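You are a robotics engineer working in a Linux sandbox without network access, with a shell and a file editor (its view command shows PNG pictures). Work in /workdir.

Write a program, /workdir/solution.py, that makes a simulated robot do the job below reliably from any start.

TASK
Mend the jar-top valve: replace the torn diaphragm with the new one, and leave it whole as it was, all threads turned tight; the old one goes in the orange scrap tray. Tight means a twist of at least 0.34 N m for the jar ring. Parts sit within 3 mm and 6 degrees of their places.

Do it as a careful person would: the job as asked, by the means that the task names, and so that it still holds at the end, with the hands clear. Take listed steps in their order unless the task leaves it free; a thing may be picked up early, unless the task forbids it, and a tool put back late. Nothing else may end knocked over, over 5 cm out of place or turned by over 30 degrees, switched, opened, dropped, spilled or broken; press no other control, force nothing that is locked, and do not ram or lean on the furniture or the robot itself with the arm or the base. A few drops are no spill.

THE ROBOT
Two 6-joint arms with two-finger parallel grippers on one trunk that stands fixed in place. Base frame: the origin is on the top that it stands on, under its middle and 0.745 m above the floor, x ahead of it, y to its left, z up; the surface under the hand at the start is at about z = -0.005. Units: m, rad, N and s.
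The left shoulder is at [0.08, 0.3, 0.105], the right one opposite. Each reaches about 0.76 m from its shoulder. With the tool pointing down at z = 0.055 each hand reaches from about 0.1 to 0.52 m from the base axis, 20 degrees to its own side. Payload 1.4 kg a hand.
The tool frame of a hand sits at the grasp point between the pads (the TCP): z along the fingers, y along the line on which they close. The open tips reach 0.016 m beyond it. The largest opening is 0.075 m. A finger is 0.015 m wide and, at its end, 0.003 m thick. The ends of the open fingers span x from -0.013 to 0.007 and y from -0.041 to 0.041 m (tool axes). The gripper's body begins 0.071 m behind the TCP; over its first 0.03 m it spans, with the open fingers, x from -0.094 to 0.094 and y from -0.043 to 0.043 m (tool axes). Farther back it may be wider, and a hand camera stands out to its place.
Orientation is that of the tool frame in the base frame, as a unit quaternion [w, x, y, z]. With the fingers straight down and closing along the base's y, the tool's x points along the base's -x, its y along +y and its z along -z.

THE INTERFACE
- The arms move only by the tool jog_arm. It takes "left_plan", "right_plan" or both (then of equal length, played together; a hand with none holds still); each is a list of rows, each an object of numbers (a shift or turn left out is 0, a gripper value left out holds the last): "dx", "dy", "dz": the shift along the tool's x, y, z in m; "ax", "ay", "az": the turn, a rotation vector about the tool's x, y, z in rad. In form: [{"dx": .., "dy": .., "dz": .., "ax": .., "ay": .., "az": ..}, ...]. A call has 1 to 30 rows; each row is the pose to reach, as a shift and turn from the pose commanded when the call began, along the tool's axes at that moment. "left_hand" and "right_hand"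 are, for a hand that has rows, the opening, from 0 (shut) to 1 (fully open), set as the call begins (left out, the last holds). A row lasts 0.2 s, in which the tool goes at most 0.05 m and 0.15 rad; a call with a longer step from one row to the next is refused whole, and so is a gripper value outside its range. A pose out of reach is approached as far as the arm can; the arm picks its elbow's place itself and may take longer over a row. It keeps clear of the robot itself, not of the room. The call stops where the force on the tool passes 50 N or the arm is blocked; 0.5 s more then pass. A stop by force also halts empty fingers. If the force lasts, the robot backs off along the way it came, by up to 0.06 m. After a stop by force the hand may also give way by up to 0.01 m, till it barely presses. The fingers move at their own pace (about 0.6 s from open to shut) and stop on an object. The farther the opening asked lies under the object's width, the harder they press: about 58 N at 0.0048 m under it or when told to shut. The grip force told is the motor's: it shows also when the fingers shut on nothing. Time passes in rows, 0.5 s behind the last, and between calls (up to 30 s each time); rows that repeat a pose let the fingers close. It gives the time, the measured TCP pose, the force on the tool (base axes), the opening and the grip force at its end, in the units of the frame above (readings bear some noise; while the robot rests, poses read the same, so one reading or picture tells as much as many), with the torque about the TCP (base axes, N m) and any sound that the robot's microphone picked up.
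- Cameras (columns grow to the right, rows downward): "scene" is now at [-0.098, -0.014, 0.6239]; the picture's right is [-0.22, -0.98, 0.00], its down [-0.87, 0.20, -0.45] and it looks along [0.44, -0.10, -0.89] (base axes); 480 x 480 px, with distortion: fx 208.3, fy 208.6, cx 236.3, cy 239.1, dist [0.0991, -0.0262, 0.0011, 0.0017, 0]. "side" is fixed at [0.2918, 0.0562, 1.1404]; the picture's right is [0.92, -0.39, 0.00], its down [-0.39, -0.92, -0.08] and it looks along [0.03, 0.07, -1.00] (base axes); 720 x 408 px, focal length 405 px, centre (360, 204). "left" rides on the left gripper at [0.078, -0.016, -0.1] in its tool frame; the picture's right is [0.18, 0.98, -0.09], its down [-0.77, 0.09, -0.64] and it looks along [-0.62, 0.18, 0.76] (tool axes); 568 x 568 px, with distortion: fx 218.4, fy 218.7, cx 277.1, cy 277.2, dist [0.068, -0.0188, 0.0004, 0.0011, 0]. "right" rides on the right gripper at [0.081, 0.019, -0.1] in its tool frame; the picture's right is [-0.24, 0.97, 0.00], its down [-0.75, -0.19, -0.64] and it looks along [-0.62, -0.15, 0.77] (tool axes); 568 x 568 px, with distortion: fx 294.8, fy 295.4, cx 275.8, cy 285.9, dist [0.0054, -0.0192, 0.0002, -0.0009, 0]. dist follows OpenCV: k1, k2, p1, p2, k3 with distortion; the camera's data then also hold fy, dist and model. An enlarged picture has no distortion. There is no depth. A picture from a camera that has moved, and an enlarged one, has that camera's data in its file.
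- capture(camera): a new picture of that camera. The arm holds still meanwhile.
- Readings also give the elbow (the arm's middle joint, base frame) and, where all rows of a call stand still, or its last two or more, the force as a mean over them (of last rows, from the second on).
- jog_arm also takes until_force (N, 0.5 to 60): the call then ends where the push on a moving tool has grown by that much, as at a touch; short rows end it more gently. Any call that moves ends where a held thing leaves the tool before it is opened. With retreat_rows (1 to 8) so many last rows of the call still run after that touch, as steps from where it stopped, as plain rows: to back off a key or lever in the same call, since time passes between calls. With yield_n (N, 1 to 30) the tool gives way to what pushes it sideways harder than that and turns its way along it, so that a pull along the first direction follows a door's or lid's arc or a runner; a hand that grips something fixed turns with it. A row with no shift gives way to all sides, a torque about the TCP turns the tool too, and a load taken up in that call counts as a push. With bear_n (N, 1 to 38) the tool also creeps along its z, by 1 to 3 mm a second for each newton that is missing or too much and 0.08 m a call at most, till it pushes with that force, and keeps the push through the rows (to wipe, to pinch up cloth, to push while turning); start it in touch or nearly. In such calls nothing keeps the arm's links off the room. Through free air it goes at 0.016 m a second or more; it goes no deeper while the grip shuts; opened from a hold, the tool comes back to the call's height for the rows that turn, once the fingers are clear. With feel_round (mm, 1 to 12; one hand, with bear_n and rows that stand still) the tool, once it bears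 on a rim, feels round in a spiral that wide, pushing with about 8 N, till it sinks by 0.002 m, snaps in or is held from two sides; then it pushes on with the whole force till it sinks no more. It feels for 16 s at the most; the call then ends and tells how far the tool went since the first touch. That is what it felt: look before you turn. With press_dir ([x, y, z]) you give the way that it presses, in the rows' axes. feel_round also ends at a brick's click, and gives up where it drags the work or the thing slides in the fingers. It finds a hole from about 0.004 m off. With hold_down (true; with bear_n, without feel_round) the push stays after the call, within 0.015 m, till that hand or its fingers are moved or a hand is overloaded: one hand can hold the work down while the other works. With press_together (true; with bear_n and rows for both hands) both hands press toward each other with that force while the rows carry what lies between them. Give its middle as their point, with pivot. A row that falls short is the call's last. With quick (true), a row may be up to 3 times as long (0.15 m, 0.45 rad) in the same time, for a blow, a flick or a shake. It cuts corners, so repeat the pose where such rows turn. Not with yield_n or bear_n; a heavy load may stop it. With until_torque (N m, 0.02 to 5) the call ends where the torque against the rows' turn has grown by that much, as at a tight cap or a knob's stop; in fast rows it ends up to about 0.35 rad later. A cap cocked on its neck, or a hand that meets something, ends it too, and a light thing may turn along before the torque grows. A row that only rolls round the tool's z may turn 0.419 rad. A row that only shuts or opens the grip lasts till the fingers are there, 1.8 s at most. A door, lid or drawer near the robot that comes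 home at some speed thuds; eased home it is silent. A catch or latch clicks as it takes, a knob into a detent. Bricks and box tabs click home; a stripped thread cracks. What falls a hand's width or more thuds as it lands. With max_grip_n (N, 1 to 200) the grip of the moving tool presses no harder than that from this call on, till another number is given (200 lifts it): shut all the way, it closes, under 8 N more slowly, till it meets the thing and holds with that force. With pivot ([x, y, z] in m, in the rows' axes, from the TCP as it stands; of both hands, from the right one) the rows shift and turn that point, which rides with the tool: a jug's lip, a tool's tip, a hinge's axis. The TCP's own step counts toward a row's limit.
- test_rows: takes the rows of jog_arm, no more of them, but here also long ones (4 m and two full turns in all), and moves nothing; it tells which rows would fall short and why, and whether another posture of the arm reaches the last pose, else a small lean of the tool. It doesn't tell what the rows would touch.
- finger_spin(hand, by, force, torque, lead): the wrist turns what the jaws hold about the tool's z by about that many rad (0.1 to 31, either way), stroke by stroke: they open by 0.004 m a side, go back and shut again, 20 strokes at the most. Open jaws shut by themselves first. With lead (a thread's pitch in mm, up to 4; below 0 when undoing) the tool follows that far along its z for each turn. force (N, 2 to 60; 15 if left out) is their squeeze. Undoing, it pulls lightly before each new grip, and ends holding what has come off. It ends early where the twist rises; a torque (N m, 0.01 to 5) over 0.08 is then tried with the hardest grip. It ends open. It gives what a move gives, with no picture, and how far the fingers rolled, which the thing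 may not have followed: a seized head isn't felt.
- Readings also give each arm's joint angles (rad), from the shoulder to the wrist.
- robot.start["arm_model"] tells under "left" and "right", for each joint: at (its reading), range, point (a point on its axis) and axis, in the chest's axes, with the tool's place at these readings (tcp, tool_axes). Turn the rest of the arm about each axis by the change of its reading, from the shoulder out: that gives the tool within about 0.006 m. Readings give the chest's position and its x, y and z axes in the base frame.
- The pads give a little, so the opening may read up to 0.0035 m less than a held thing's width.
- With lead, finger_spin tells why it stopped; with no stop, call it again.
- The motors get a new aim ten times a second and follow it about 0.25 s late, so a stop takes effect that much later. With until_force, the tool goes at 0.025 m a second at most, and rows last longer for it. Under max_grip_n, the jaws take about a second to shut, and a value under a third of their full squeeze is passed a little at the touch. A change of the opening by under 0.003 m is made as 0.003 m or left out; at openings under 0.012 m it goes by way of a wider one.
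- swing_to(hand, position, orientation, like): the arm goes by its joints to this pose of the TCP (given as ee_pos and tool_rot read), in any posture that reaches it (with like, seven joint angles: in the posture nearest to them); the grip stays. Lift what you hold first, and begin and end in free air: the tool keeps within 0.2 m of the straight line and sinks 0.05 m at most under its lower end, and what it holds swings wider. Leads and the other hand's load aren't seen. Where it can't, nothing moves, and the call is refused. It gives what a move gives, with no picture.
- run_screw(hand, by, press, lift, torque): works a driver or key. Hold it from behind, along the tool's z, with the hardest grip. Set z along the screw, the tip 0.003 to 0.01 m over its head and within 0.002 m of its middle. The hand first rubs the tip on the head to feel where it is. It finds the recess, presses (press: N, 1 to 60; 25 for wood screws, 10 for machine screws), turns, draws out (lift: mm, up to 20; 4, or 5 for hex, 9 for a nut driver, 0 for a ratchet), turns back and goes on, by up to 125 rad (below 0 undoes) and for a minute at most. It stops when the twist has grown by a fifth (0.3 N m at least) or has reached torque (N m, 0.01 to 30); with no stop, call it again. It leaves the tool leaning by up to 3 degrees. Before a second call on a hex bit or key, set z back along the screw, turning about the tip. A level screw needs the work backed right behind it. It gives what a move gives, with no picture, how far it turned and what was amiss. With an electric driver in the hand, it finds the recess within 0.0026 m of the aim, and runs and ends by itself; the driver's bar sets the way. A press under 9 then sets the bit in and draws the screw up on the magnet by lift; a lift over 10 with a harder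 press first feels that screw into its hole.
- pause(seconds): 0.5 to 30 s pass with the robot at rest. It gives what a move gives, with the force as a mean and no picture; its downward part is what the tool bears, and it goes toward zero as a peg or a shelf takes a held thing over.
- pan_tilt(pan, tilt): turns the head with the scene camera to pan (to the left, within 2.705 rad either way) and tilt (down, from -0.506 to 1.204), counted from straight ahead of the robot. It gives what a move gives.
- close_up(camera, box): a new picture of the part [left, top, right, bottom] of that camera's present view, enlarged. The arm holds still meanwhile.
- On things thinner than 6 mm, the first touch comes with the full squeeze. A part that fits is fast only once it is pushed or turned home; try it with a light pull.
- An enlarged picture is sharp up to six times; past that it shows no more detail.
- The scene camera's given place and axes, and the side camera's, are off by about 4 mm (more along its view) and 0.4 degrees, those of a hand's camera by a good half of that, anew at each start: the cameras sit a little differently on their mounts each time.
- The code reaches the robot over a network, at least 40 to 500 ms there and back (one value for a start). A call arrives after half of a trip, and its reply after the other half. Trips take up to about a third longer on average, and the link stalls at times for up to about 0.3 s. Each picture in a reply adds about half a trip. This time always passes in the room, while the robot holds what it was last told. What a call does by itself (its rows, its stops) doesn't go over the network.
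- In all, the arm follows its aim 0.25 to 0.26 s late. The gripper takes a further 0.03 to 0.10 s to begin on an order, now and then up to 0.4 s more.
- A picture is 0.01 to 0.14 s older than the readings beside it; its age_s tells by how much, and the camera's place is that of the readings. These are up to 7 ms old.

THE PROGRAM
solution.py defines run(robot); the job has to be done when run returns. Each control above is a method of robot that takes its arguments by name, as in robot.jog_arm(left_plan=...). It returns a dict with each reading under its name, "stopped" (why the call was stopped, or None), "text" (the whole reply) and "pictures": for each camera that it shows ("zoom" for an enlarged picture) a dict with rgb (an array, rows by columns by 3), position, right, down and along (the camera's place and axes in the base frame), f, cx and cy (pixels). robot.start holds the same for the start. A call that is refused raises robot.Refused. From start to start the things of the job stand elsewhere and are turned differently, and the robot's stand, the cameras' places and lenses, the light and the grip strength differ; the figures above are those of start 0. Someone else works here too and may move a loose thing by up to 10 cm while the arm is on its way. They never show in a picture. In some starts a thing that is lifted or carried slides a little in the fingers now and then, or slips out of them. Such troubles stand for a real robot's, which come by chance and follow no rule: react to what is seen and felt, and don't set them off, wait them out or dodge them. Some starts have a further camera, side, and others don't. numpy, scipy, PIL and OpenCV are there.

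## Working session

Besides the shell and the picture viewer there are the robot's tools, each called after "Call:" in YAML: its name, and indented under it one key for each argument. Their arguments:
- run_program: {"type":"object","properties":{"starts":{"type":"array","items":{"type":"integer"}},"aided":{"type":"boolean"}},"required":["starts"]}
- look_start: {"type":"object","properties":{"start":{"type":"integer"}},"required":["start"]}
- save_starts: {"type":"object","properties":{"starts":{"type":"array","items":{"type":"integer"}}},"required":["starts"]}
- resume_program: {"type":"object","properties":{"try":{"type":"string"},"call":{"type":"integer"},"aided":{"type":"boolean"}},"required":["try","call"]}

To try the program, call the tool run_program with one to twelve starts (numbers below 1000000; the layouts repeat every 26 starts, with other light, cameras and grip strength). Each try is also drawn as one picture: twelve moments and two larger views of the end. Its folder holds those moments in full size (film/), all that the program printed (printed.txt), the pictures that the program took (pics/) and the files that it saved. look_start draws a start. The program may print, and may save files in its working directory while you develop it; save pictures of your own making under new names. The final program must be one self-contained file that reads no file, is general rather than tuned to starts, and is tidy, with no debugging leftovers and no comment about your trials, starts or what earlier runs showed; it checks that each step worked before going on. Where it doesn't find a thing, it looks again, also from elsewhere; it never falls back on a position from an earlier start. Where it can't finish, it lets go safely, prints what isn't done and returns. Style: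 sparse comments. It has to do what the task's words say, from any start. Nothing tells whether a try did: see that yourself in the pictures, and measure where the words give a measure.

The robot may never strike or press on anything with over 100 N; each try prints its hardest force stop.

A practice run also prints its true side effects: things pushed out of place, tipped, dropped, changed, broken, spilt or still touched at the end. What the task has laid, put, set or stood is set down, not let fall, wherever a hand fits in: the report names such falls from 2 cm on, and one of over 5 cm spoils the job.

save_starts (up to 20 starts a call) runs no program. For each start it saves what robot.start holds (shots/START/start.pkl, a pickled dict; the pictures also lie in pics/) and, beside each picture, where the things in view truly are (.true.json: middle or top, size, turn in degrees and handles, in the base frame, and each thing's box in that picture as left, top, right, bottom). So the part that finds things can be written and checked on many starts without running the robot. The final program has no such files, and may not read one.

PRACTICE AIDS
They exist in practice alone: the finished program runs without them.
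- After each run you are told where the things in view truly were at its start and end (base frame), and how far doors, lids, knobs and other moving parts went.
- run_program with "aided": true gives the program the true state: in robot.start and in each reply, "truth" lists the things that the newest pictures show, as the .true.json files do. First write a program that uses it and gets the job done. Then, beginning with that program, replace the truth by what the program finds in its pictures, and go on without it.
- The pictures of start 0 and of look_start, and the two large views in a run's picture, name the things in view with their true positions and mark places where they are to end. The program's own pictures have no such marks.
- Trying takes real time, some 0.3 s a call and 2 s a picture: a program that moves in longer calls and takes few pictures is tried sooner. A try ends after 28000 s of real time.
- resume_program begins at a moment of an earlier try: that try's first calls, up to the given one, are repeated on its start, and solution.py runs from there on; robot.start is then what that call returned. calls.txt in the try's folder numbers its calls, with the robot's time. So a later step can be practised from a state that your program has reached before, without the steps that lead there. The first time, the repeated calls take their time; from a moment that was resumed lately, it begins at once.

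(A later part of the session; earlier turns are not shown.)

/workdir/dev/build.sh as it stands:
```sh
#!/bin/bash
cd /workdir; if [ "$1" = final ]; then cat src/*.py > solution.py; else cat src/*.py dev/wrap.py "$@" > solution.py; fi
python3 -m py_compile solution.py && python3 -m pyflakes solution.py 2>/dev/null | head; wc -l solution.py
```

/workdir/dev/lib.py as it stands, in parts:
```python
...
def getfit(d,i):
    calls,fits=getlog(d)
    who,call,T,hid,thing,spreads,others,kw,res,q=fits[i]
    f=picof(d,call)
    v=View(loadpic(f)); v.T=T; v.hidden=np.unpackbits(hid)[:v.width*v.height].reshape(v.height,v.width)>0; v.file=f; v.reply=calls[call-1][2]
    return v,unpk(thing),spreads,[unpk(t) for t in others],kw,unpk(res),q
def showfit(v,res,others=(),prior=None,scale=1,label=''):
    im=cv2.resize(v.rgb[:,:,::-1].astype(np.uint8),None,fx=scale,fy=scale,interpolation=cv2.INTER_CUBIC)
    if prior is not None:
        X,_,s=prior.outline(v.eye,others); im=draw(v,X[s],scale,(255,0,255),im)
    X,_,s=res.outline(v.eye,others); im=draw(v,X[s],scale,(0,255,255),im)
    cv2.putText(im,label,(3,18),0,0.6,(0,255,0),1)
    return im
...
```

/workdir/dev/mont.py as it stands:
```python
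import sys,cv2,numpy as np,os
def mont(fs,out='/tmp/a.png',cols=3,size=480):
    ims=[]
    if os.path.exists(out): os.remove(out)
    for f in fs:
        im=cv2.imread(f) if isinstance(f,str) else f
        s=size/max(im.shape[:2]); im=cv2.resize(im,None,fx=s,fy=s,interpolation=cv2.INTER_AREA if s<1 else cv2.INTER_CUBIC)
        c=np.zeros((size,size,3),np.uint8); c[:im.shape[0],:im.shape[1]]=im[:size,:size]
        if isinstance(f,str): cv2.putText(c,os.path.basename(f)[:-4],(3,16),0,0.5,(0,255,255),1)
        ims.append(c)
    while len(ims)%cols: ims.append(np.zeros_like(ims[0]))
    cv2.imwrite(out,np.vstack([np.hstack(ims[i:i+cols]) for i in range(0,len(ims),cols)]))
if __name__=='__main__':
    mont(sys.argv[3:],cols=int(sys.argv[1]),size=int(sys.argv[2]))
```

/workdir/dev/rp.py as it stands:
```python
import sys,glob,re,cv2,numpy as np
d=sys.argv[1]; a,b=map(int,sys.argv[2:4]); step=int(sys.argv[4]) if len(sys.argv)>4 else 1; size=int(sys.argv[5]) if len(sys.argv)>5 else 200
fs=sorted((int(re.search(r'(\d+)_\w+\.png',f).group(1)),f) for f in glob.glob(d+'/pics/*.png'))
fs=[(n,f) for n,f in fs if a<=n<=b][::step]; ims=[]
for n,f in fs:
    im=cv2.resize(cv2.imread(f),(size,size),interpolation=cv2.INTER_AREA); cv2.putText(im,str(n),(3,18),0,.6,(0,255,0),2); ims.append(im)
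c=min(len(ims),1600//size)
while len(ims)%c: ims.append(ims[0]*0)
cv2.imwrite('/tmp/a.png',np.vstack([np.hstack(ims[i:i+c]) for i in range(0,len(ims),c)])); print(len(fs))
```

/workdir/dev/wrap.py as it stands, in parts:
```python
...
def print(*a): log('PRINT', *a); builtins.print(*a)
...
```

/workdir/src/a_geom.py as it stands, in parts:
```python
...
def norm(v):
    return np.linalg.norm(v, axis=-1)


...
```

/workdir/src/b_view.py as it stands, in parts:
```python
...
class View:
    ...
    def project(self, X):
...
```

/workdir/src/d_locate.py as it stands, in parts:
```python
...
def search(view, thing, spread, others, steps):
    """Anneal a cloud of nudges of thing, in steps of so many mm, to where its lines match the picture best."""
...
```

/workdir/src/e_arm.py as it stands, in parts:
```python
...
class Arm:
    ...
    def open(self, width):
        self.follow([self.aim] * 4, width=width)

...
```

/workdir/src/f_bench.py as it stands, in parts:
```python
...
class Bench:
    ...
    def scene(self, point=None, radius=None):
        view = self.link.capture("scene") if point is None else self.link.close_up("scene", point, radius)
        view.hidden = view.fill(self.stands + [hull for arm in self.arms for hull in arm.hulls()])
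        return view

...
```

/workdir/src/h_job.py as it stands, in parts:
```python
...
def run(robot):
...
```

View /tmp/b.png

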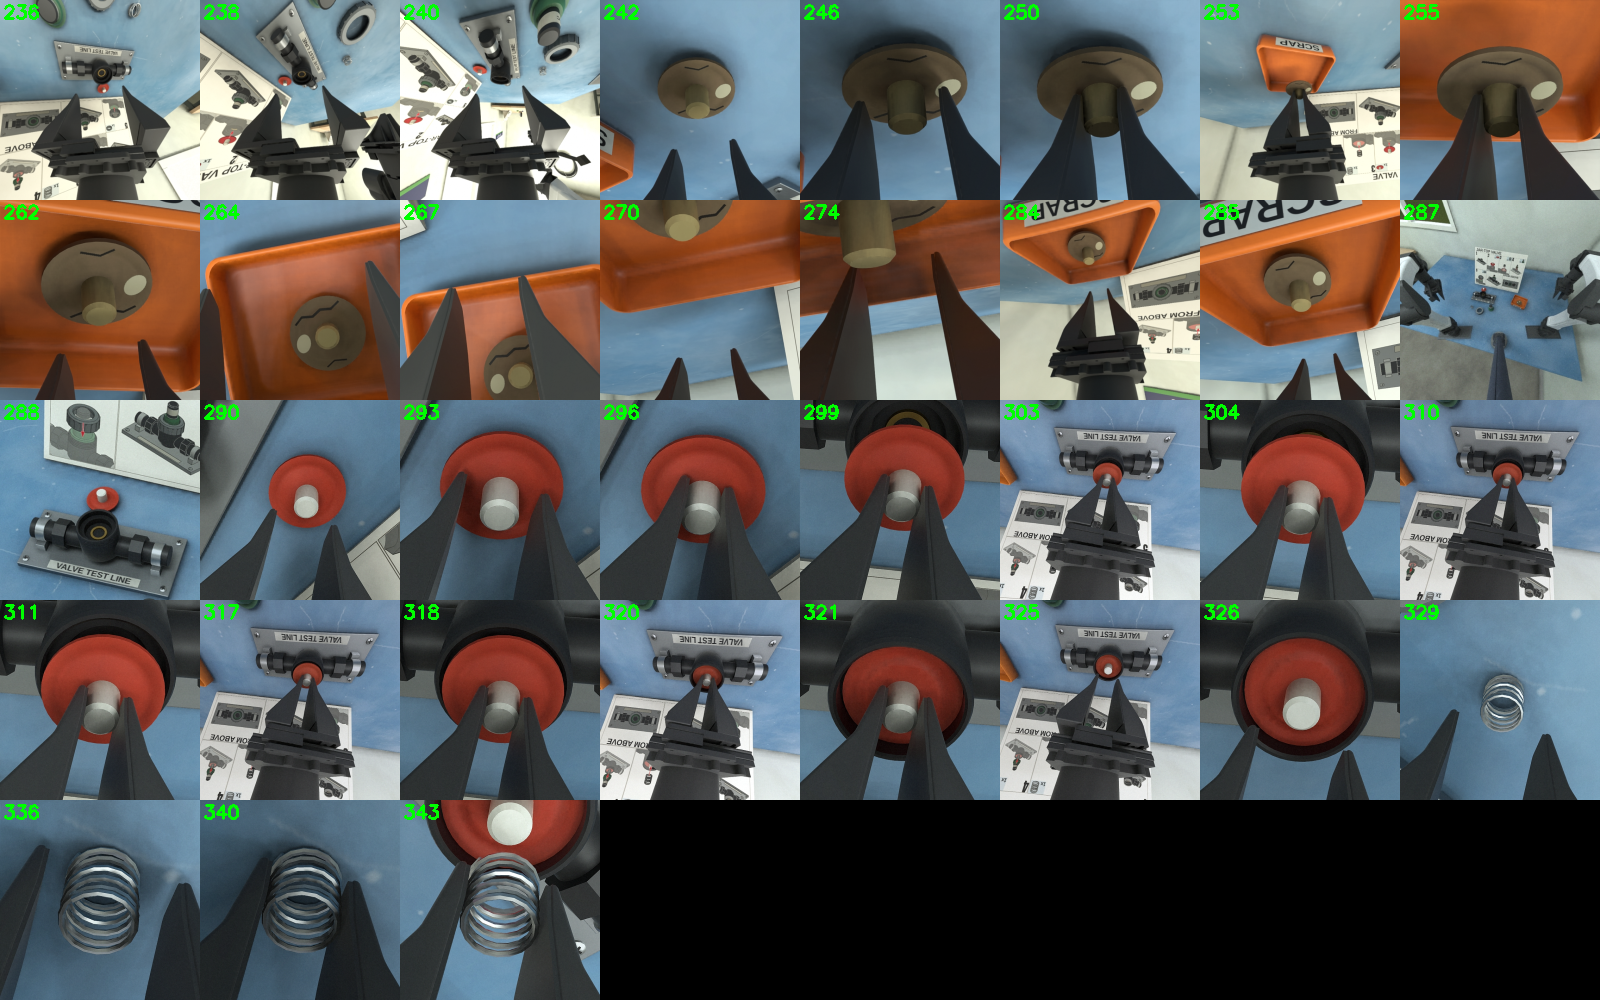

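```bash
cd /workdir && python3 - <<'E'
import subprocess,cv2,numpy as np
ims=[]
for d in ('runs/039_start3023','runs/039_start725550'):
    L=[l.split() for l in open(d+'/calls.txt') if l[0].isdigit()]
    s=''.join({'jog_arm':'.','capture':'C','close_up':'z'}.get(l[3],'?') for l in L)
    i=s.index('Czz',15)+1; print(d,i)
    subprocess.run(['python3','dev/rp.py',d,str(i-45),str(i+25),'1','200']); im=cv2.imread('/tmp/a.png'); ims.append(im)
cv2.imwrite('/tmp/a.png',np.vstack(ims))
E
dev/build.sh
```

```text
25
23
runs/039_start3023 283
runs/039_start725550 238
1901 solution.py
```

View /tmp/a.png

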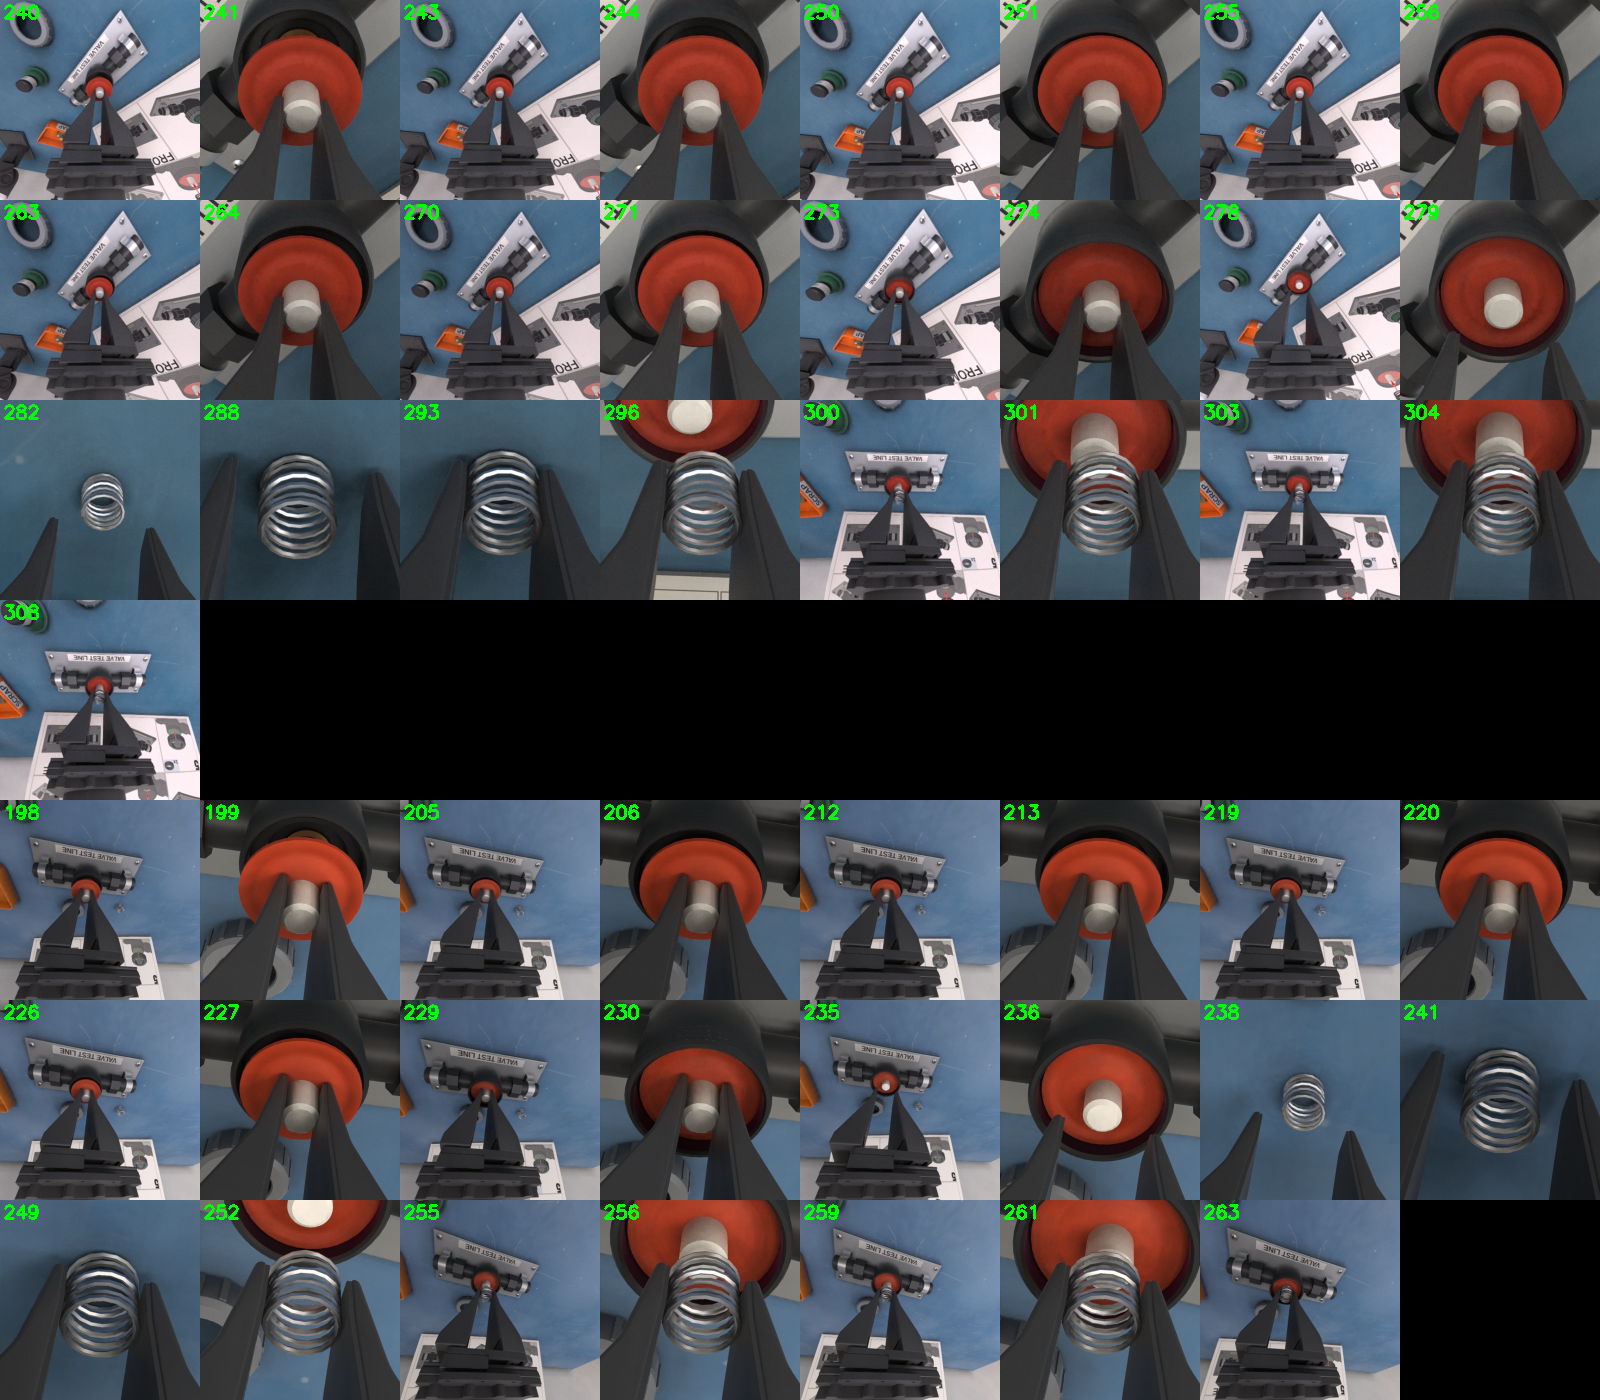

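Call:
run_program:
  starts: [3015]
  aided: true

```text
start 3015: the program ran to its end; ended at 810 s after 475 calls; force stops 0; side effects: none; picture: runs/041_start3015/film.png
truly, at the start (base frame, m): new diaphragm middle [0.433, 0.137, 0.009], turned -74.0 degrees; valve bonnet middle [0.347, 0.129, 0.081], turned -105.0 degrees; jar ring middle [0.347, 0.129, 0.058], turned -105.0 degrees; orange scrap tray top [0.293, -0.169, 0.001], turned -117.0 degrees; scrap tray middle [0.293, -0.169, 0.012], turned -117.0 degrees; leaflet middle [0.545, 0.002, 0.13], turned -107.0 degrees
truly, at the end (base frame, m): new diaphragm middle [0.348, 0.129, 0.057], turned -15.0 degrees; valve bonnet middle [0.346, 0.129, 0.081], turned -105.0 degrees; jar ring middle [0.347, 0.129, 0.058], turned -148.0 degrees; torn diaphragm middle [0.291, -0.167, 0.013], turned -89.0 degrees; orange scrap tray top [0.292, -0.168, 0.001], turned -117.0 degrees; scrap tray middle [0.292, -0.168, 0.012], turned -117.0 degrees
```

```bash
cd /workdir && cp dev/final_v2.py solution.py; head -3 runs/039_start3023/calls.txt; for d in runs/039_start3023 runs/039_start725550; do ls $d/pics | grep png | sort -n | awk -F'[_.]' '{if($2=="zoom"&&p=="zoom"&&$1==n+1)print $1; p=$2;n=$1+0}' | tr '\n' ' '; echo; done; grep -n -E "bring|plan |TROUBLE|set_down|pinch" runs/041_start3015/out.txt | head -40; awk '/set_down torn diaphragm into/{s=1} /bring new/{s=0} s' runs/041_start3015/out.txt | cut -c1-200 | head -30
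```

```text
1 1.3 s pan_tilt
2 1.5 s capture
3 4.2 s jog_arm
012 325 
012 277 
8:[11] > bring jar ring out of the valve
9:[11] < plan left h -30 lean 0 [222. 148.  -5.] (np.float64(0.0),) (1.3s)
23:[23] < plan left h -30 lean 0 [222. 148.  -5.] (np.float64(0.0),) (1.1s)
95:[89] > set_down jar ring [222. 148.  -5.] 
109:[99] > bring bonnet out of the valve
110:[99] < plan left h -37 lean 0 [242.  60.  -5.] (np.float64(0.0),) 
113:[99] < plan left h -37 lean 0 [242.  60.  -5.] (np.float64(0.0),) 
133:[114] > set_down bonnet [242.  60.  -5.] 
145:[123] > bring spring out of the valve
146:[123] < plan left h -18 lean 0 [270. 256.  -5.] (np.float64(0.0),) (1.6s)
149:[123] < plan left h -18 lean 0 [270. 256.  -5.] (np.float64(0.0),) (1.5s)
165:[134] > set_down spring [270. 256.  -5.] 
177:[143] > bring torn diaphragm into the scrap tray
178:[143] < plan left h -34 lean 0 [302. -40.  -5.] (np.float64(0.0),) (1.1s)
181:[143] < plan left h -34 lean 0 [302. -40.  -5.] (np.float64(0.0),) (1.0s)
197:[154] > set_down torn diaphragm [302. -40.  -5.] 
212:[166] < plan right h 13 lean 0 into the scrap tray (np.float64(0.0),) (1.1s)
227:[180] < plan right h 13 lean 0 into the scrap tray (np.float64(0.0),) 
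231:[182] < plan right h 24 lean 3 into the scrap tray (np.float64(0.0),) 
245:[192] > set_down torn diaphragm into the scrap tray 
257:[202] > bring new diaphragm into the valve
258:[202] < plan right h -27 lean 11 [222. -76.  -5.] (np.float64(0.0),) 
261:[202] < plan right h -27 lean 11 [222. -76.  -5.] (np.float64(0.0),) 
265:[204] < plan right h -28 lean 11 [218. -80.  -5.] (np.float64(0.3141592653589793),) 
277:[213] TROUBLE in pick the fingers do not hold the new diaphragm
285:[221] < plan left h -92 lean 1 into the valve (np.float64(0.0),) 
288:[221] < plan left h -92 lean 1 into the valve (np.float64(0.0),) 
358:[272] > bring spring into the valve
359:[272] < plan left h 1 lean 0 into the valve (np.float64(0.0),) 
362:[272] < plan left h 1 lean 0 into the valve (np.float64(0.0),) 
366:[274] TROUBLE in pick the spring is not where it was
372:[278] < plan left h 27 lean 0 into the valve (np.float64(0.0),) 
381:[281] < plan left h 27 lean 0 into the valve (np.float64(0.0),) 
425:[311] > bring bonnet into the valve
426:[311] < plan left h -30 lean 0 into the valve (np.float64(0.0),) 
429:[311] < plan left h -30 lean 0 into the valve (np.float64(0.0),) 
482:[348] > bring jar ring into the valve
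483:[348] < plan left h -81 lean 0 into the valve (np.float64(0.0),) 
486:[348] < plan left h -81 lean 0 into the valve (np.float64(0.0),) 
[192] > set_down torn diaphragm into the scrap tray 
[193] < follow r at [ 298.8 -169.7   69.9] h -21 lean 3 err [ 1.6 -0.4 -0.6] [0.  0.3 0.1] F [1.6 0.3 0.6] Mz 0.01 w 12.4 
[195] < follow r at [ 299.8 -172.5   49.8] h -6 lean 2 err [ 1.3 -1.3  0.3] [ 0.   0.  -0.3] F [0.6 0.1 1.2] Mz -0.02 w 12.4 
[196]   fit#221 see_load dia q=0.56 d [ 0. -0. -0.] dt 0.0 rel [ -52.7 -298.6   39.8] low [302.5  27.   27.6] lean 0.0 ERR [  1.3  -3.6 -10.2] tilt 3
[196]   fit#222 see_load dia q=0.56 d [ 0. -0. -0.] dt 0.0 rel [ -52.7 -298.6   39.8] low [302.5  27.   27.6] lean 0.0 ERR [  1.3  -3.6 -10.2] tilt 3
[197] < follow r at [ 298.6 -171.8   33.3] h -6 lean 2 err [ 0.2 -0.6  0.8] [0.  0.  0.1] F [ 0.1 -0.6  1. ] Mz 0.02 w 12.4 
[198] < follow r at [ 299.1 -171.6   23.1] h -6 lean 2 err [ 0.7 -0.4  1.6] [0.  0.  0.2] F [0.3 0.6 0.4] Mz 0.0 w 12.4 
[199] < follow r at [ 297.5 -172.3   23.8] h -6 lean 3 err [-0.9 -1.  -1.8] [-0.2  0.5  0.2] F [ 0.3  0.1 -0.2] Mz 0.02 w 12.4 
[200] < follow r at [ 297.6 -172.1   23.9] h -6 lean 3 err [-0.8 -0.9 -1.7] [-0.3  0.4  0.2] F [-0.1  0.4 -0.6] Mz 0.0 w 26.5 
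[201] < follow r at [ 298.9 -171.7   52.8] h -6 lean 3 err [ 0.5 -0.5 -2.7] [-0.2  0.3  0.2] F [ 0.4 -1.  -0.9] Mz 0.02 w 26.5 
[202]   fit#223 see_part dia q=0.23 d [-2.8  1.  -3.5] dt 0.5 rel [ -57.8 -297.4   12. ] low [302.5  21.6  -0.1] lean 0.5 ERR [-1.8 -1.4 -3. ] tilt 0
[202]   fit#224 see_part dia q=0.23 d [-2.1  1.  -1.4] dt 7.3 rel [ -57.2 -297.5   14.1] low [302.4  23.6   2. ] lean 7.3 ERR [-1.2 -1.5 -0.9] tilt 0
```

```bash
cd /workdir && sed -n '10,22p;212,245p;257,287p;360,372p' runs/041_start3015/out.txt | cut -c1-190; python3 - <<'E'
import subprocess,cv2,numpy as np
ims=[]
for d,a,b in (('runs/039_start3023',316,345),('runs/039_start725550',268,296)):
    subprocess.run(['python3','dev/rp.py',d,str(a),str(b),'1','200']); im=cv2.imread('/tmp/a.png'); ims.append(im)
cv2.imwrite('/tmp/a.png',np.vstack(ims))
E
```

```text
[11] > use left
[14] < follow l at [342.8 135.4 151.8] h -30 lean 6 err [0.1 1.  1.5] [-0.2 -0.1  0.4] F [-1.6  1.5 -1.3] Mz 0.0 w 75.0 
[15]   fit#154 calibrate fix q=0.69 d [-6.9 -7.6 -2.3] dt 1.4
[16] < follow l at [354.4 128.2 151.3] h 21 lean 0 err [1.  0.1 0.4] [ 0.4 -0.2 -0.4] F [-1.6  0.3 -1.4] Mz 0.02 w 75.0 
[17]   fit#155 calibrate fix q=0.69 d [-0.2  2.3 -0.6] dt 0.3
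[18] < follow l at [355.  128.  150.4] h -82 lean 0 err [ 1.6 -0.1 -0.5] [0.1 0.2 0.3] F [ 1.8 -0.6  0.8] Mz 0.04 w 75.0 
[19]   fit#156 calibrate fix q=0.66 d [ 1.8 -2.  -3.6] dt 0.7
[20] < follow l at [311.3 151.3 142.7] h -31 lean 23 err [-0.1 -1.4  1.7] [ 0.1  0.2 -0.3] F [ 1.2 -1.5  0.9] Mz -0.03 w 75.0 
[21]   fit#157 calibrate fix q=0.67 d [ 1.3  1.2 -1.1] dt 0.7
[22] < follow l at [283.8 169.  124.3] h -17 lean 40 err [-0.2  0.2  2.8] [ 0.3  0.  -0.3] F [ 0.2 -1.2  1.4] Mz 0.01 w 75.0 
[23]   fit#158 calibrate fix q=0.65 d [ 1.5  0.4 -1.5] dt 1.0
[23] < calibrate [ 0.3 -1.  -0.2  2.2  1.1 -0.4] [14.8 -3.2 -6.2] scale 0.9989 true 0.9937 (1.1s)
[23] > pick jar ring out of the valve
[166] < plan right h 13 lean 0 into the scrap tray (np.float64(0.0),) (1.1s)
[166] > use right
[168] < follow l at [238.5 374.1 152. ] h 23 lean 0 err [3.4 0.1 2. ] [ 0.1  0.1 -0.2] F [1.3 0.1 0.5] Mz -0.02 w 26.2 
[171] < follow r at [325.7  83.7 143. ] h 55 lean 23 err [ 1.3 -2.6  2.1] [ 0.2  0.1 -0.2] F [-1.3 -2.7 -1.3] Mz 0.03 w 75.0 
[172]   fit#208 calibrate fix q=0.43 d [-10.9  26.3  12.8] dt 1.4
[173] < follow r at [339.2 109.6 149. ] h 105 lean 21 err [ 8.2 13.6  3.9] [ 3.4 -1.7 -0.4] F [ 0.5  0.2 -0.4] Mz -0.02 w 75.0 
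[174]   fit#209 calibrate fix q=0.29 d [1.5 0.1 0.2] dt 0.3
[175] < follow r at [336.7 102.2 144.9] h 6 lean 19 err [ 5.6  6.2 -0.3] [ 1.2 -0.8  0.1] F [1.9 2.1 0.1] Mz 0.01 w 75.0 
[176]   fit#210 calibrate fix q=0.15 d [ 0.4 -0.6  4.8] dt 0.2
[177] < follow r at [327.2  86.3 139.3] h 55 lean 23 err [ 2.8  0.1 -1.6] [-0.1  0.2 -0.4] F [2.  2.9 1.7] Mz -0.02 w 75.0 
[178]   fit#211 calibrate fix q=0.42 d [-0.3  2.5 -1.4] dt 0.1
[179] < follow r at [308.7  59.  122. ] h 69 lean 40 err [ 2.2 -1.   0.7] [-0.2  0.1 -0.2] F [1.8 1.  1.1] Mz 0.01 w 75.0 
[180]   fit#212 calibrate fix q=0.49 d [-1.3 -0.2  4.1] dt 0.6
[180] < calibrate [-0.5 -1.8  0.3  3.2 -1.1 -4.2] [ 22.  -10.1 -20.1] scale 0.9989 true 0.9937 (1.0s)
[180] > pick torn diaphragm into the scrap tray
[180] < plan right h 13 lean 0 into the scrap tray (np.float64(0.0),) 
[181] < follow r at [299.5 -39.2  54.7] h 13 lean 0 err [-1.8  0.2  3.8] [-0.1 -0.1  0.1] F [1.1 2.1 1.7] Mz 0.02 w 26.5 
[182]   fit#213 see_part dia q=0.26 d [ 0.5  0.3 -4. ] dt 0.6 rel [ -50.5 -165.4    9.3] low [172.9  -5.8  -2.4] lean 0.5 ERR [-1.5  0.6 -1.7] tilt 0
[182]   fit#214 see_part dia q=0.63 d [ 3.1  0.7 -8.6] dt 3.8 rel [ -47.9 -165.     4.7] low [171.2  -3.5  -7. ] lean 3.7 ERR [ 1.1  1.  -6.3] tilt 0
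[182] < plan right h 24 lean 3 into the scrap tray (np.float64(0.0),) 
[183] < follow r at [302.6 -40.7  46.1] h 24 lean 3 err [-1.9 -1.2  3.5] [ 0.1 -0.2 -0. ] F [-4.4 -4.1  0.3] Mz -0.09 w 26.5 
[184]   fit#215 see_part dia q=0.63 d [ 0.1 -0.6 -0.3] dt 0.1 rel [ -47.8 -165.6    4.5] low [171.8  -3.2  -7.3] lean 3.7 ERR [ 1.2  0.4 -6.5] tilt 0
[184]   fit#216 see_part dia q=0.63 d [ 0.1 -0.6 -0.3] dt 0.2 rel [ -47.8 -165.6    4.4] low [171.8  -3.2  -7.3] lean 3.7 ERR [ 1.2  0.4 -6.6] tilt 0
[185] < follow r at [302.5 -39.6  36.6] h 24 lean 3 err [-2.1  0.6  4.3] [ 0.1 -0.2  0.1] F [3.8 4.3 1.3] Mz 0.02 w 26.5 
[186] < follow r at [304.8 -40.2  34. ] h 24 lean 3 err [ 0.2 -0.   1.7] [ 0.1 -0.2 -0. ] F [3.1 3.8 1.4] Mz -0.05 w 26.5 
[187] < follow r at [304.3 -39.8  16.5] h 24 lean 3 err [-0.3  0.4  2.1] [ 0.1 -0.2 -0. ] F [ 0.2  1.  -0.1] Mz -0.08 w 26.5 
[188]   fit#217 see_part dia q=0.53 d [-0.3 -0.6  0.5] dt 0.1 rel [ -48.1 -166.2    4.9] low [172.4  -3.4  -6.8] lean 3.7 ERR [ 0.9 -0.2 -6.1] tilt 0
[188]   fit#218 see_part dia q=0.53 d [-0.3 -0.6  0.5] dt 0.2 rel [ -48.1 -166.2    4.9] low [172.4  -3.4  -6.8] lean 3.7 ERR [ 0.9 -0.2 -6.1] tilt 0
[189] < follow r at [304.3 -41.2  15. ] h 24 lean 3 err [ 0.1 -0.5  0.2] [ 0.  -0.2 -0. ] F [0.3 1.  0.9] Mz -0.02 w 26.5 
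[190] < follow r at [304.3 -40.8  14.6] h 24 lean 3 err [ 0.1 -0.  -0.3] [ 0.1  0.  -0. ] F [2.2 2.9 0.2] Mz 0.07 w 12.6 
[191]   fit#219 see_load dia q=0.58 d [ 0.1  0.1 -0.3] dt 0.2 rel [ -48.  -166.2    4.6] low [172.4  -3.2  -7.1] lean 3.6 ERR [ 1.  -1.2 -6.4] tilt 0
[191]   fit#220 see_load dia q=0.58 d [ 0.1  0.1 -0.3] dt 0.3 rel [ -47.9 -166.2    4.6] low [172.4  -3.2  -7.1] lean 3.6 ERR [ 1.1 -1.2 -6.4] tilt 0
[192] < follow r at [303.4 -42.   28.2] h 24 lean 3 err [-0.9 -1.3 -2.7] [-0.3  0.4  0.1] F [ 0.5  0.5 -1.1] Mz 0.02 w 12.4 
[192] > set_down torn diaphragm into the scrap tray 
[202] > bring new diaphragm into the valve
[202] < plan right h -27 lean 11 [222. -76.  -5.] (np.float64(0.0),) 
[202] > use right
[202] > pick new diaphragm into the valve
[202] < plan right h -27 lean 11 [222. -76.  -5.] (np.float64(0.0),) 
[203] < follow r at [ 273.  -155.5   61.9] h -27 lean 11 err [ 1.5 -0.1  0.8] [-0.2  0.1  0.1] F [0.4 0.3 2.8] Mz 0.03 w 26.5 
[204]   fit#225 see_part dia q=0.14 d [ 1.2 -0.1 -0.3] dt 0.4 rel [ -85.6 -278.7   18. ] low [289.7 -19.7  11.7] lean 57.9 ERR [-29.6  17.3   3. ] tilt 0
[204]   fit#226 see_part dia q=0.31 d [-2.5  0.6 -0.4] dt 17.1 rel [ -89.4 -278.1   17.9] low [289.5 -24.8  14.8] lean 75.4 ERR [-33.4  17.9   2.9] tilt 0
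[204] < plan right h -28 lean 11 [218. -80.  -5.] (np.float64(0.3141592653589793),) 
[205] < follow r at [ 271.2 -156.1   65.6] h -28 lean 12 err [ 1.7 -0.8  1.4] [-0.1  0.3 -0.1] F [-0.3  0.7  1.1] Mz -0.02 w 26.5 
[206]   fit#227 see_part dia q=0.33 d [ 2.5  3.3 -0.9] dt 0.1 rel [ -86.9 -274.8   16.9] low [285.7 -23.3  13.9] lean 75.4 ERR [-30.9  21.2   1.9] tilt 0
[206]   fit#228 see_part dia q=0.32 d [ 0.7 -1.6 -2.5] dt 0.9 rel [ -88.7 -279.7   15.3] low [290.9 -23.8  12.5] lean 76.3 ERR [-32.7  16.3   0.3] tilt 0
[207] < follow r at [ 273.2 -152.8   54.9] h -28 lean 11 err [ 1.3 -0.7  1.7] [ 0.1  0.  -0.2] F [-0.5 -0.7  0.9] Mz 0.04 w 26.5 
[208] < follow r at [ 272.  -151.8   54.1] h -28 lean 11 err [-0.   0.3  0.9] [-0.1  0.  -0.2] F [ 1.2 -0.5  1.1] Mz 0.03 w 26.5 
[209] < follow r at [ 271.6 -152.4   23.6] h -29 lean 11 err [-0.3 -0.4  1.4] [ 0.  -0.  -0.3] F [ 0.3 -0.1  0.7] Mz -0.02 w 26.5 
[210]   fit#229 see_part dia q=0.19 d [-1.8  1.1 -0.7] dt 0.6 rel [ -88.7 -273.7   16.2] low [285.3 -25.3  13.1] lean 75.1 ERR [-32.7  22.3   1.2] tilt 0
[210]   fit#230 see_part dia q=0.40 d [-1.   1.5 -1.1] dt 3.4 rel [ -87.9 -273.3   15.8] low [284.6 -24.5  12.2] lean 72.1 ERR [-31.9  22.7   0.8] tilt 0
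[211] < follow r at [ 271.  -151.6   22.4] h -28 lean 11 err [ 0.2 -1.   0.9] [ 0.  -0.  -0.2] F [ 0.3 -0.2  1.3] Mz 0.01 w 26.5 
[212] < follow r at [ 270.6 -150.6   21.7] h -28 lean 11 err [-0.2  0.   0.1] [-0.1  0.   0.1] F [ 4.4  0.6 -0.2] Mz -0.05 w 26.5 
[213] < follow r at [ 269.9 -150.4   20.6] h -28 lean 11 err [-0.9  0.2 -1. ] [-0.   0.   0.2] F [ 0.1 -0.8  0.7] Mz 0.0 w 0.0 
[213] TROUBLE in pick the fingers do not hold the new diaphragm
[213] > recover new diaphragm
[214] < follow r at [ 270.  -150.5   20.6] h -28 lean 11 err [-0.8  0.1 -1. ] [-0.1  0.   0.1] F [-0.3 -0.7 -0.5] Mz -0.01 w 26.0 
[215] < follow r at [ 270.2 -150.3   57.1] h -28 lean 12 err [-0.7  0.3 -4.4] [-0.1  0.2  0.1] F [0.5 0.1 0.6] Mz 0.02 w 26.0 
[215] > find new diaphragm
[217] < identify new diaphragm [ 291.4 -167.1   18.2] lean 134 q=0.16 (9.3s)
[219] < follow r at [ 237.1 -373.2  150.2] h -22 lean 0 err [2.  0.8 0.2] [0.  0.1 0.4] F [0.7 0.2 1.4] Mz 0.01 w 26.0 
[221] < identify new diaphragm [438.1 136.    9.3] lean 1 q=0.64 (1.8s)
[221] < plan left h -92 lean 1 into the valve (np.float64(0.0),) 
[221] > use left
[221] > pick new diaphragm into the valve
[272] > use left
[272] > pick spring into the valve
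[272] < plan left h 1 lean 0 into the valve (np.float64(0.0),) 
[273] < follow l at [269.1 255.1  49.2] h 1 lean 0 err [-0.5 -0.9  3.7] [-0.2 -0.2 -0.1] F [0.7 0.1 1.9] Mz 0.01 w 31.3 
[274]   fit#363 see_part spring q=0.06 d [16.7 -7.  -0.2] dt 0.5 rel [-66.4 121.4   9. ] low [-100.2  -95.6    0.2] lean 0.5 ERR [-57.4 -35.6  -1. ] tilt 0
[274]   fit#364 see_part spring q=0.06 d [17.7 -6.9  0.2] dt 14.0 rel [-65.4 121.5   9.4] low [-101.3  -92.4    0.9] lean 14.0 ERR [-56.4 -35.5  -0.6] tilt 0
[274] TROUBLE in pick the spring is not where it was
[274] > recover spring
[275] < follow l at [269.  255.1  49.2] h 1 lean 0 err [-0.6 -0.9  3.7] [-0.2 -0.2 -0.1] F [-0.1  0.5  0.1] Mz 0.02 w 31.3 
[276] < follow l at [270.3 255.5  86.6] h 1 lean 0 err [ 0.7 -0.6  1.1] [-0.1  0.3 -0.1] F [-0.9 -0.2 -1.8] Mz 0.01 w 31.3 
[276] > find spring
[278] < identify spring [342.3 285.9   4.8] lean 0 q=0.50 (3.9s)
[278] < plan left h 27 lean 0 into the valve (np.float64(0.0),) 
12
12
```

View /tmp/a.png

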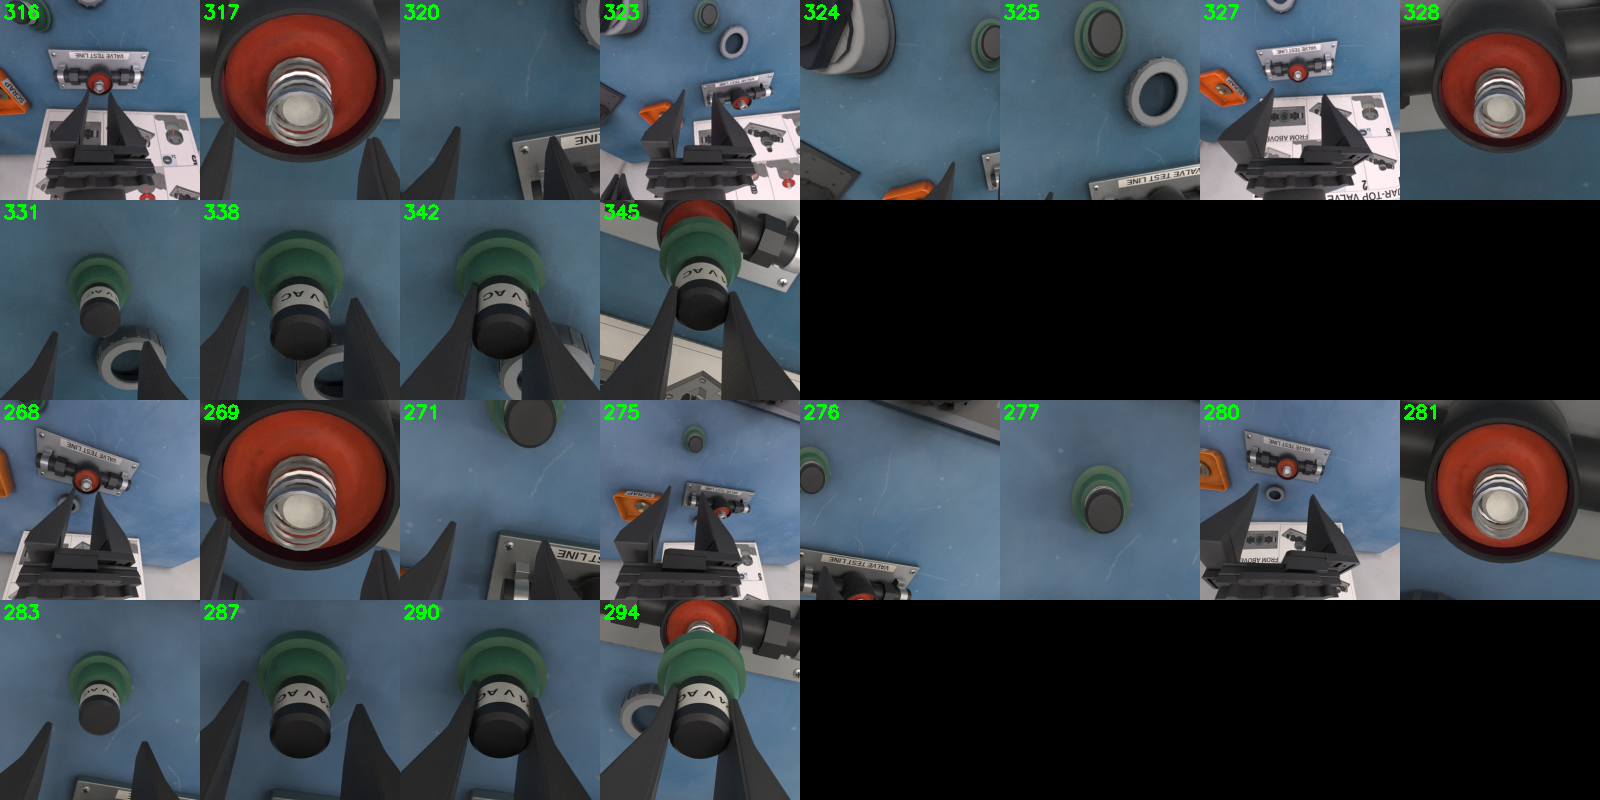

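```bash
cd /workdir/dev && head -8 ../runs/041_start3015/out.txt | cut -c1-160; cat sf.py; python3 - <<'E'
from lib import *
d='/workdir/runs/041_start3015'
ims=[]
for i in (154,208,209,210,211,212):
    v,th,sp,oth,kw,res,q=getfit(d,i)
    im=showfit(v,res,oth,None,2,f'{i} {q:.2f}')
    c=(v.project(res.middle)*2).astype(int); c=np.clip(c,260,im.shape[0]-260)
    ims.append(im[c[1]-260:c[1]+260,c[0]-260:c[0]+260])
cv2.imwrite('/tmp/a.png',np.vstack([np.hstack(ims[:3]),np.hstack(ims[3:])]))
E
```

```text
[0] > prepare
[3] < follow l at [236.8 374.5 154. ] h 23 lean 0 err [1.7 0.5 4. ] [ 0.2 -0.1  0. ] F [2.4 0.1 1. ] Mz 0.04 w 75.0 
[4] < follow r at [ 236.3 -376.7  152.9] h -23 lean 1 err [ 1.2 -2.7  2.9] [-0.3  0.5  0.2] F [ 3.9 -0.3  2.9] Mz -0.04 w 75.0 
[7] > find_tray
[8] > find new diaphragm
[10] < identify new diaphragm [357.  131.   61.2] lean 29 q=0.00 (4.8s)
[11] < identify new diaphragm [ 265.4 -152.4   13.3] lean 58 q=0.42 (7.6s)
[11] > bring jar ring out of the valve
from lib import *
d=sys.argv[1]; ims=[]
for i in map(int,sys.argv[2:]):
    v,t,sp,o,kw,res,q=getfit(d,i); ims.append(showfit(v,res,o,t,label=f'#{i} q={q:.2f}'))
mont(ims,cols=min(3,len(ims)),size=520)
```

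View /tmp/a.png

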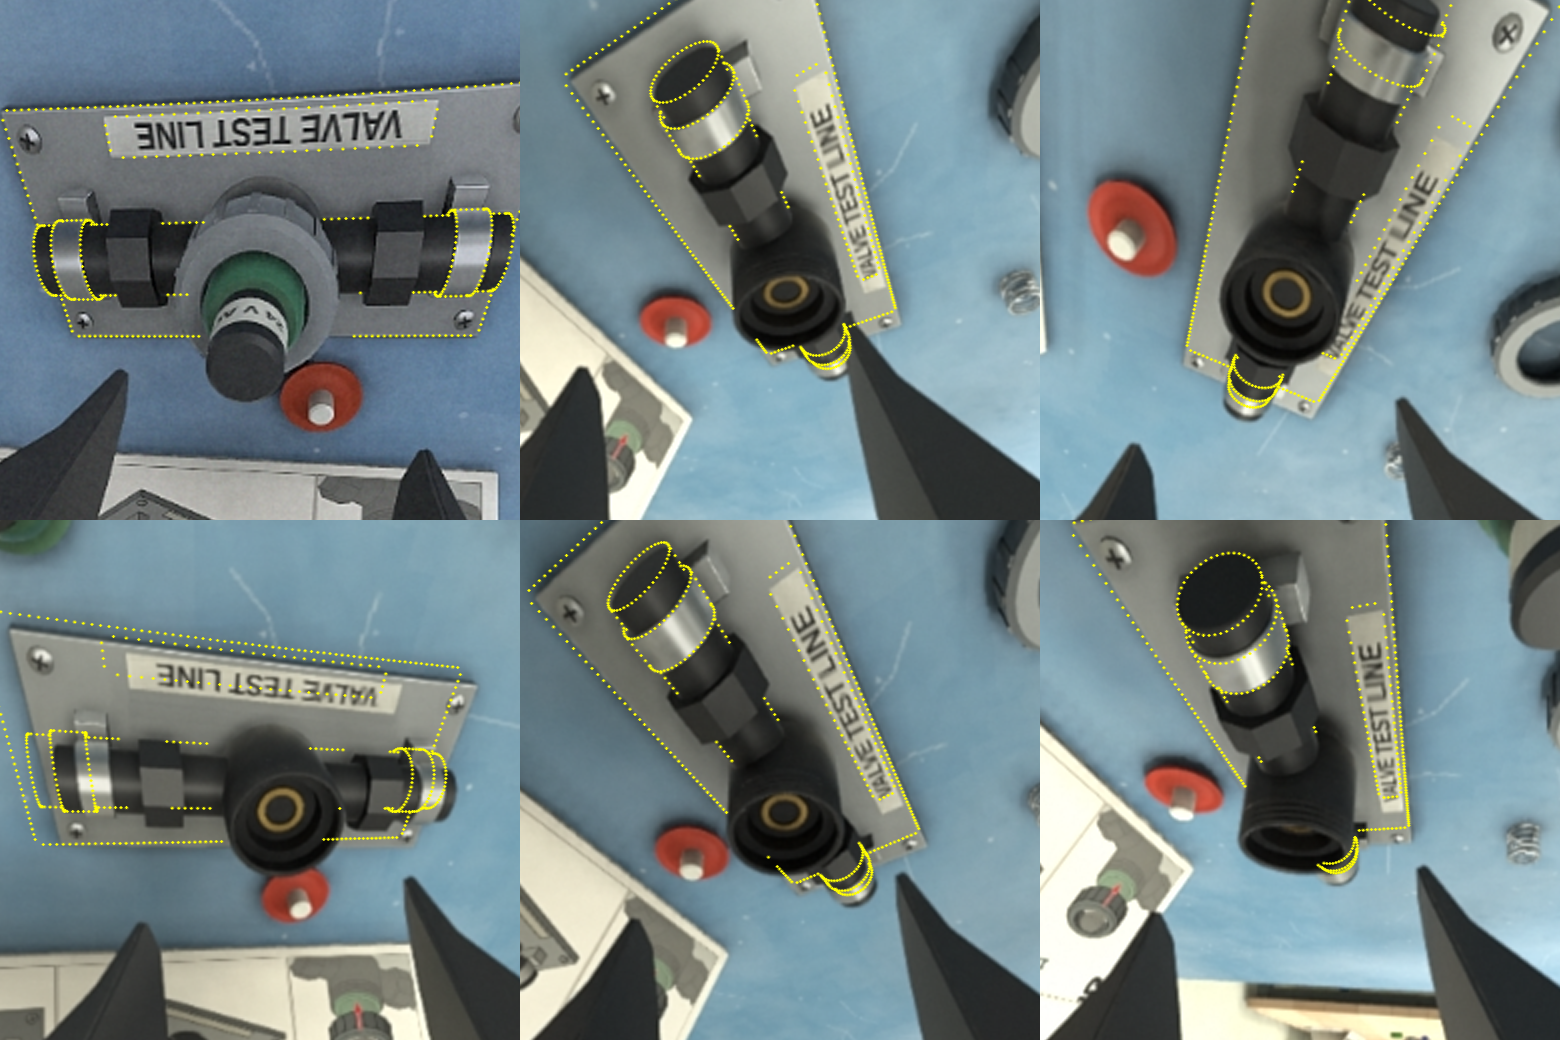

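```bash
cd /workdir && python3 - <<'E'
import glob,re,numpy as np
rows=[]
for f in sorted(glob.glob('runs/0[2-4]*/out.txt')):
    if int(f.split('/')[1][:3])<23: continue
    cur=[];side=None
    for l in open(f):
        m=re.search(r'> use (\w+)',l)
        if m: side=m.group(1)
        m=re.search(r'fit#(\d+) calibrate fix q=([\d.]+) d \[(.*?)\] dt ([\d.]+)',l)
        if m: cur.append((float(m.group(2)),np.array(m.group(3).split(),float),int(m.group(1))))
        if '< calibrate' in l:
            rows.append((f.split('/')[1],side,cur)); cur=[]
print(len(rows))
D=np.array([r[2][0][1] for r in rows]); print('first d std',D.std(0),'max',abs(D).max(0),np.percentile(np.linalg.norm(D[:,:2],axis=1),[50,90,99]))
D=np.array([c[1] for r in rows for c in r[2][1:]]); print('later',D.std(0),abs(D).max(0))
Q=np.array([c[0] for r in rows for c in r[2]]); print(np.histogram(Q,np.arange(0,0.9,0.05))[0])
for r in rows:
    if min(c[0] for c in r[2])<0.52: print(r[0],r[1],[c[0] for c in r[2]],r[2][0][1],r[2][0][2])
E
```

```text
178
first d std [ 6.71258452 11.49719023  4.12911996] max [24.6 28.4 17.6] [11.59565178 22.05463127 27.49193479]
later [1.03938197 0.93726622 1.27971476] [6.5 3.3 6.9]
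[  0   0   1   0   0   1   0   0   2   1  16 119 181 417 113   7   0]
023_start16 left [0.69, 0.69, 0.67, 0.63, 0.51] [-3.8  2.9 -3.5] 25
025_start52 left [0.62, 0.63, 0.63, 0.55, 0.5] [ 0.   1.  -4.5] 25
026_start64 left [0.62, 0.62, 0.65, 0.57, 0.51] [-7.8 -8.3 -2.6] 25
032_start16 left [0.69, 0.69, 0.67, 0.64, 0.51] [-3.2  3.5 -3.4] 25
041_start3015 right [0.43, 0.29, 0.15, 0.42, 0.49] [-10.9  26.3  12.8] 208
```

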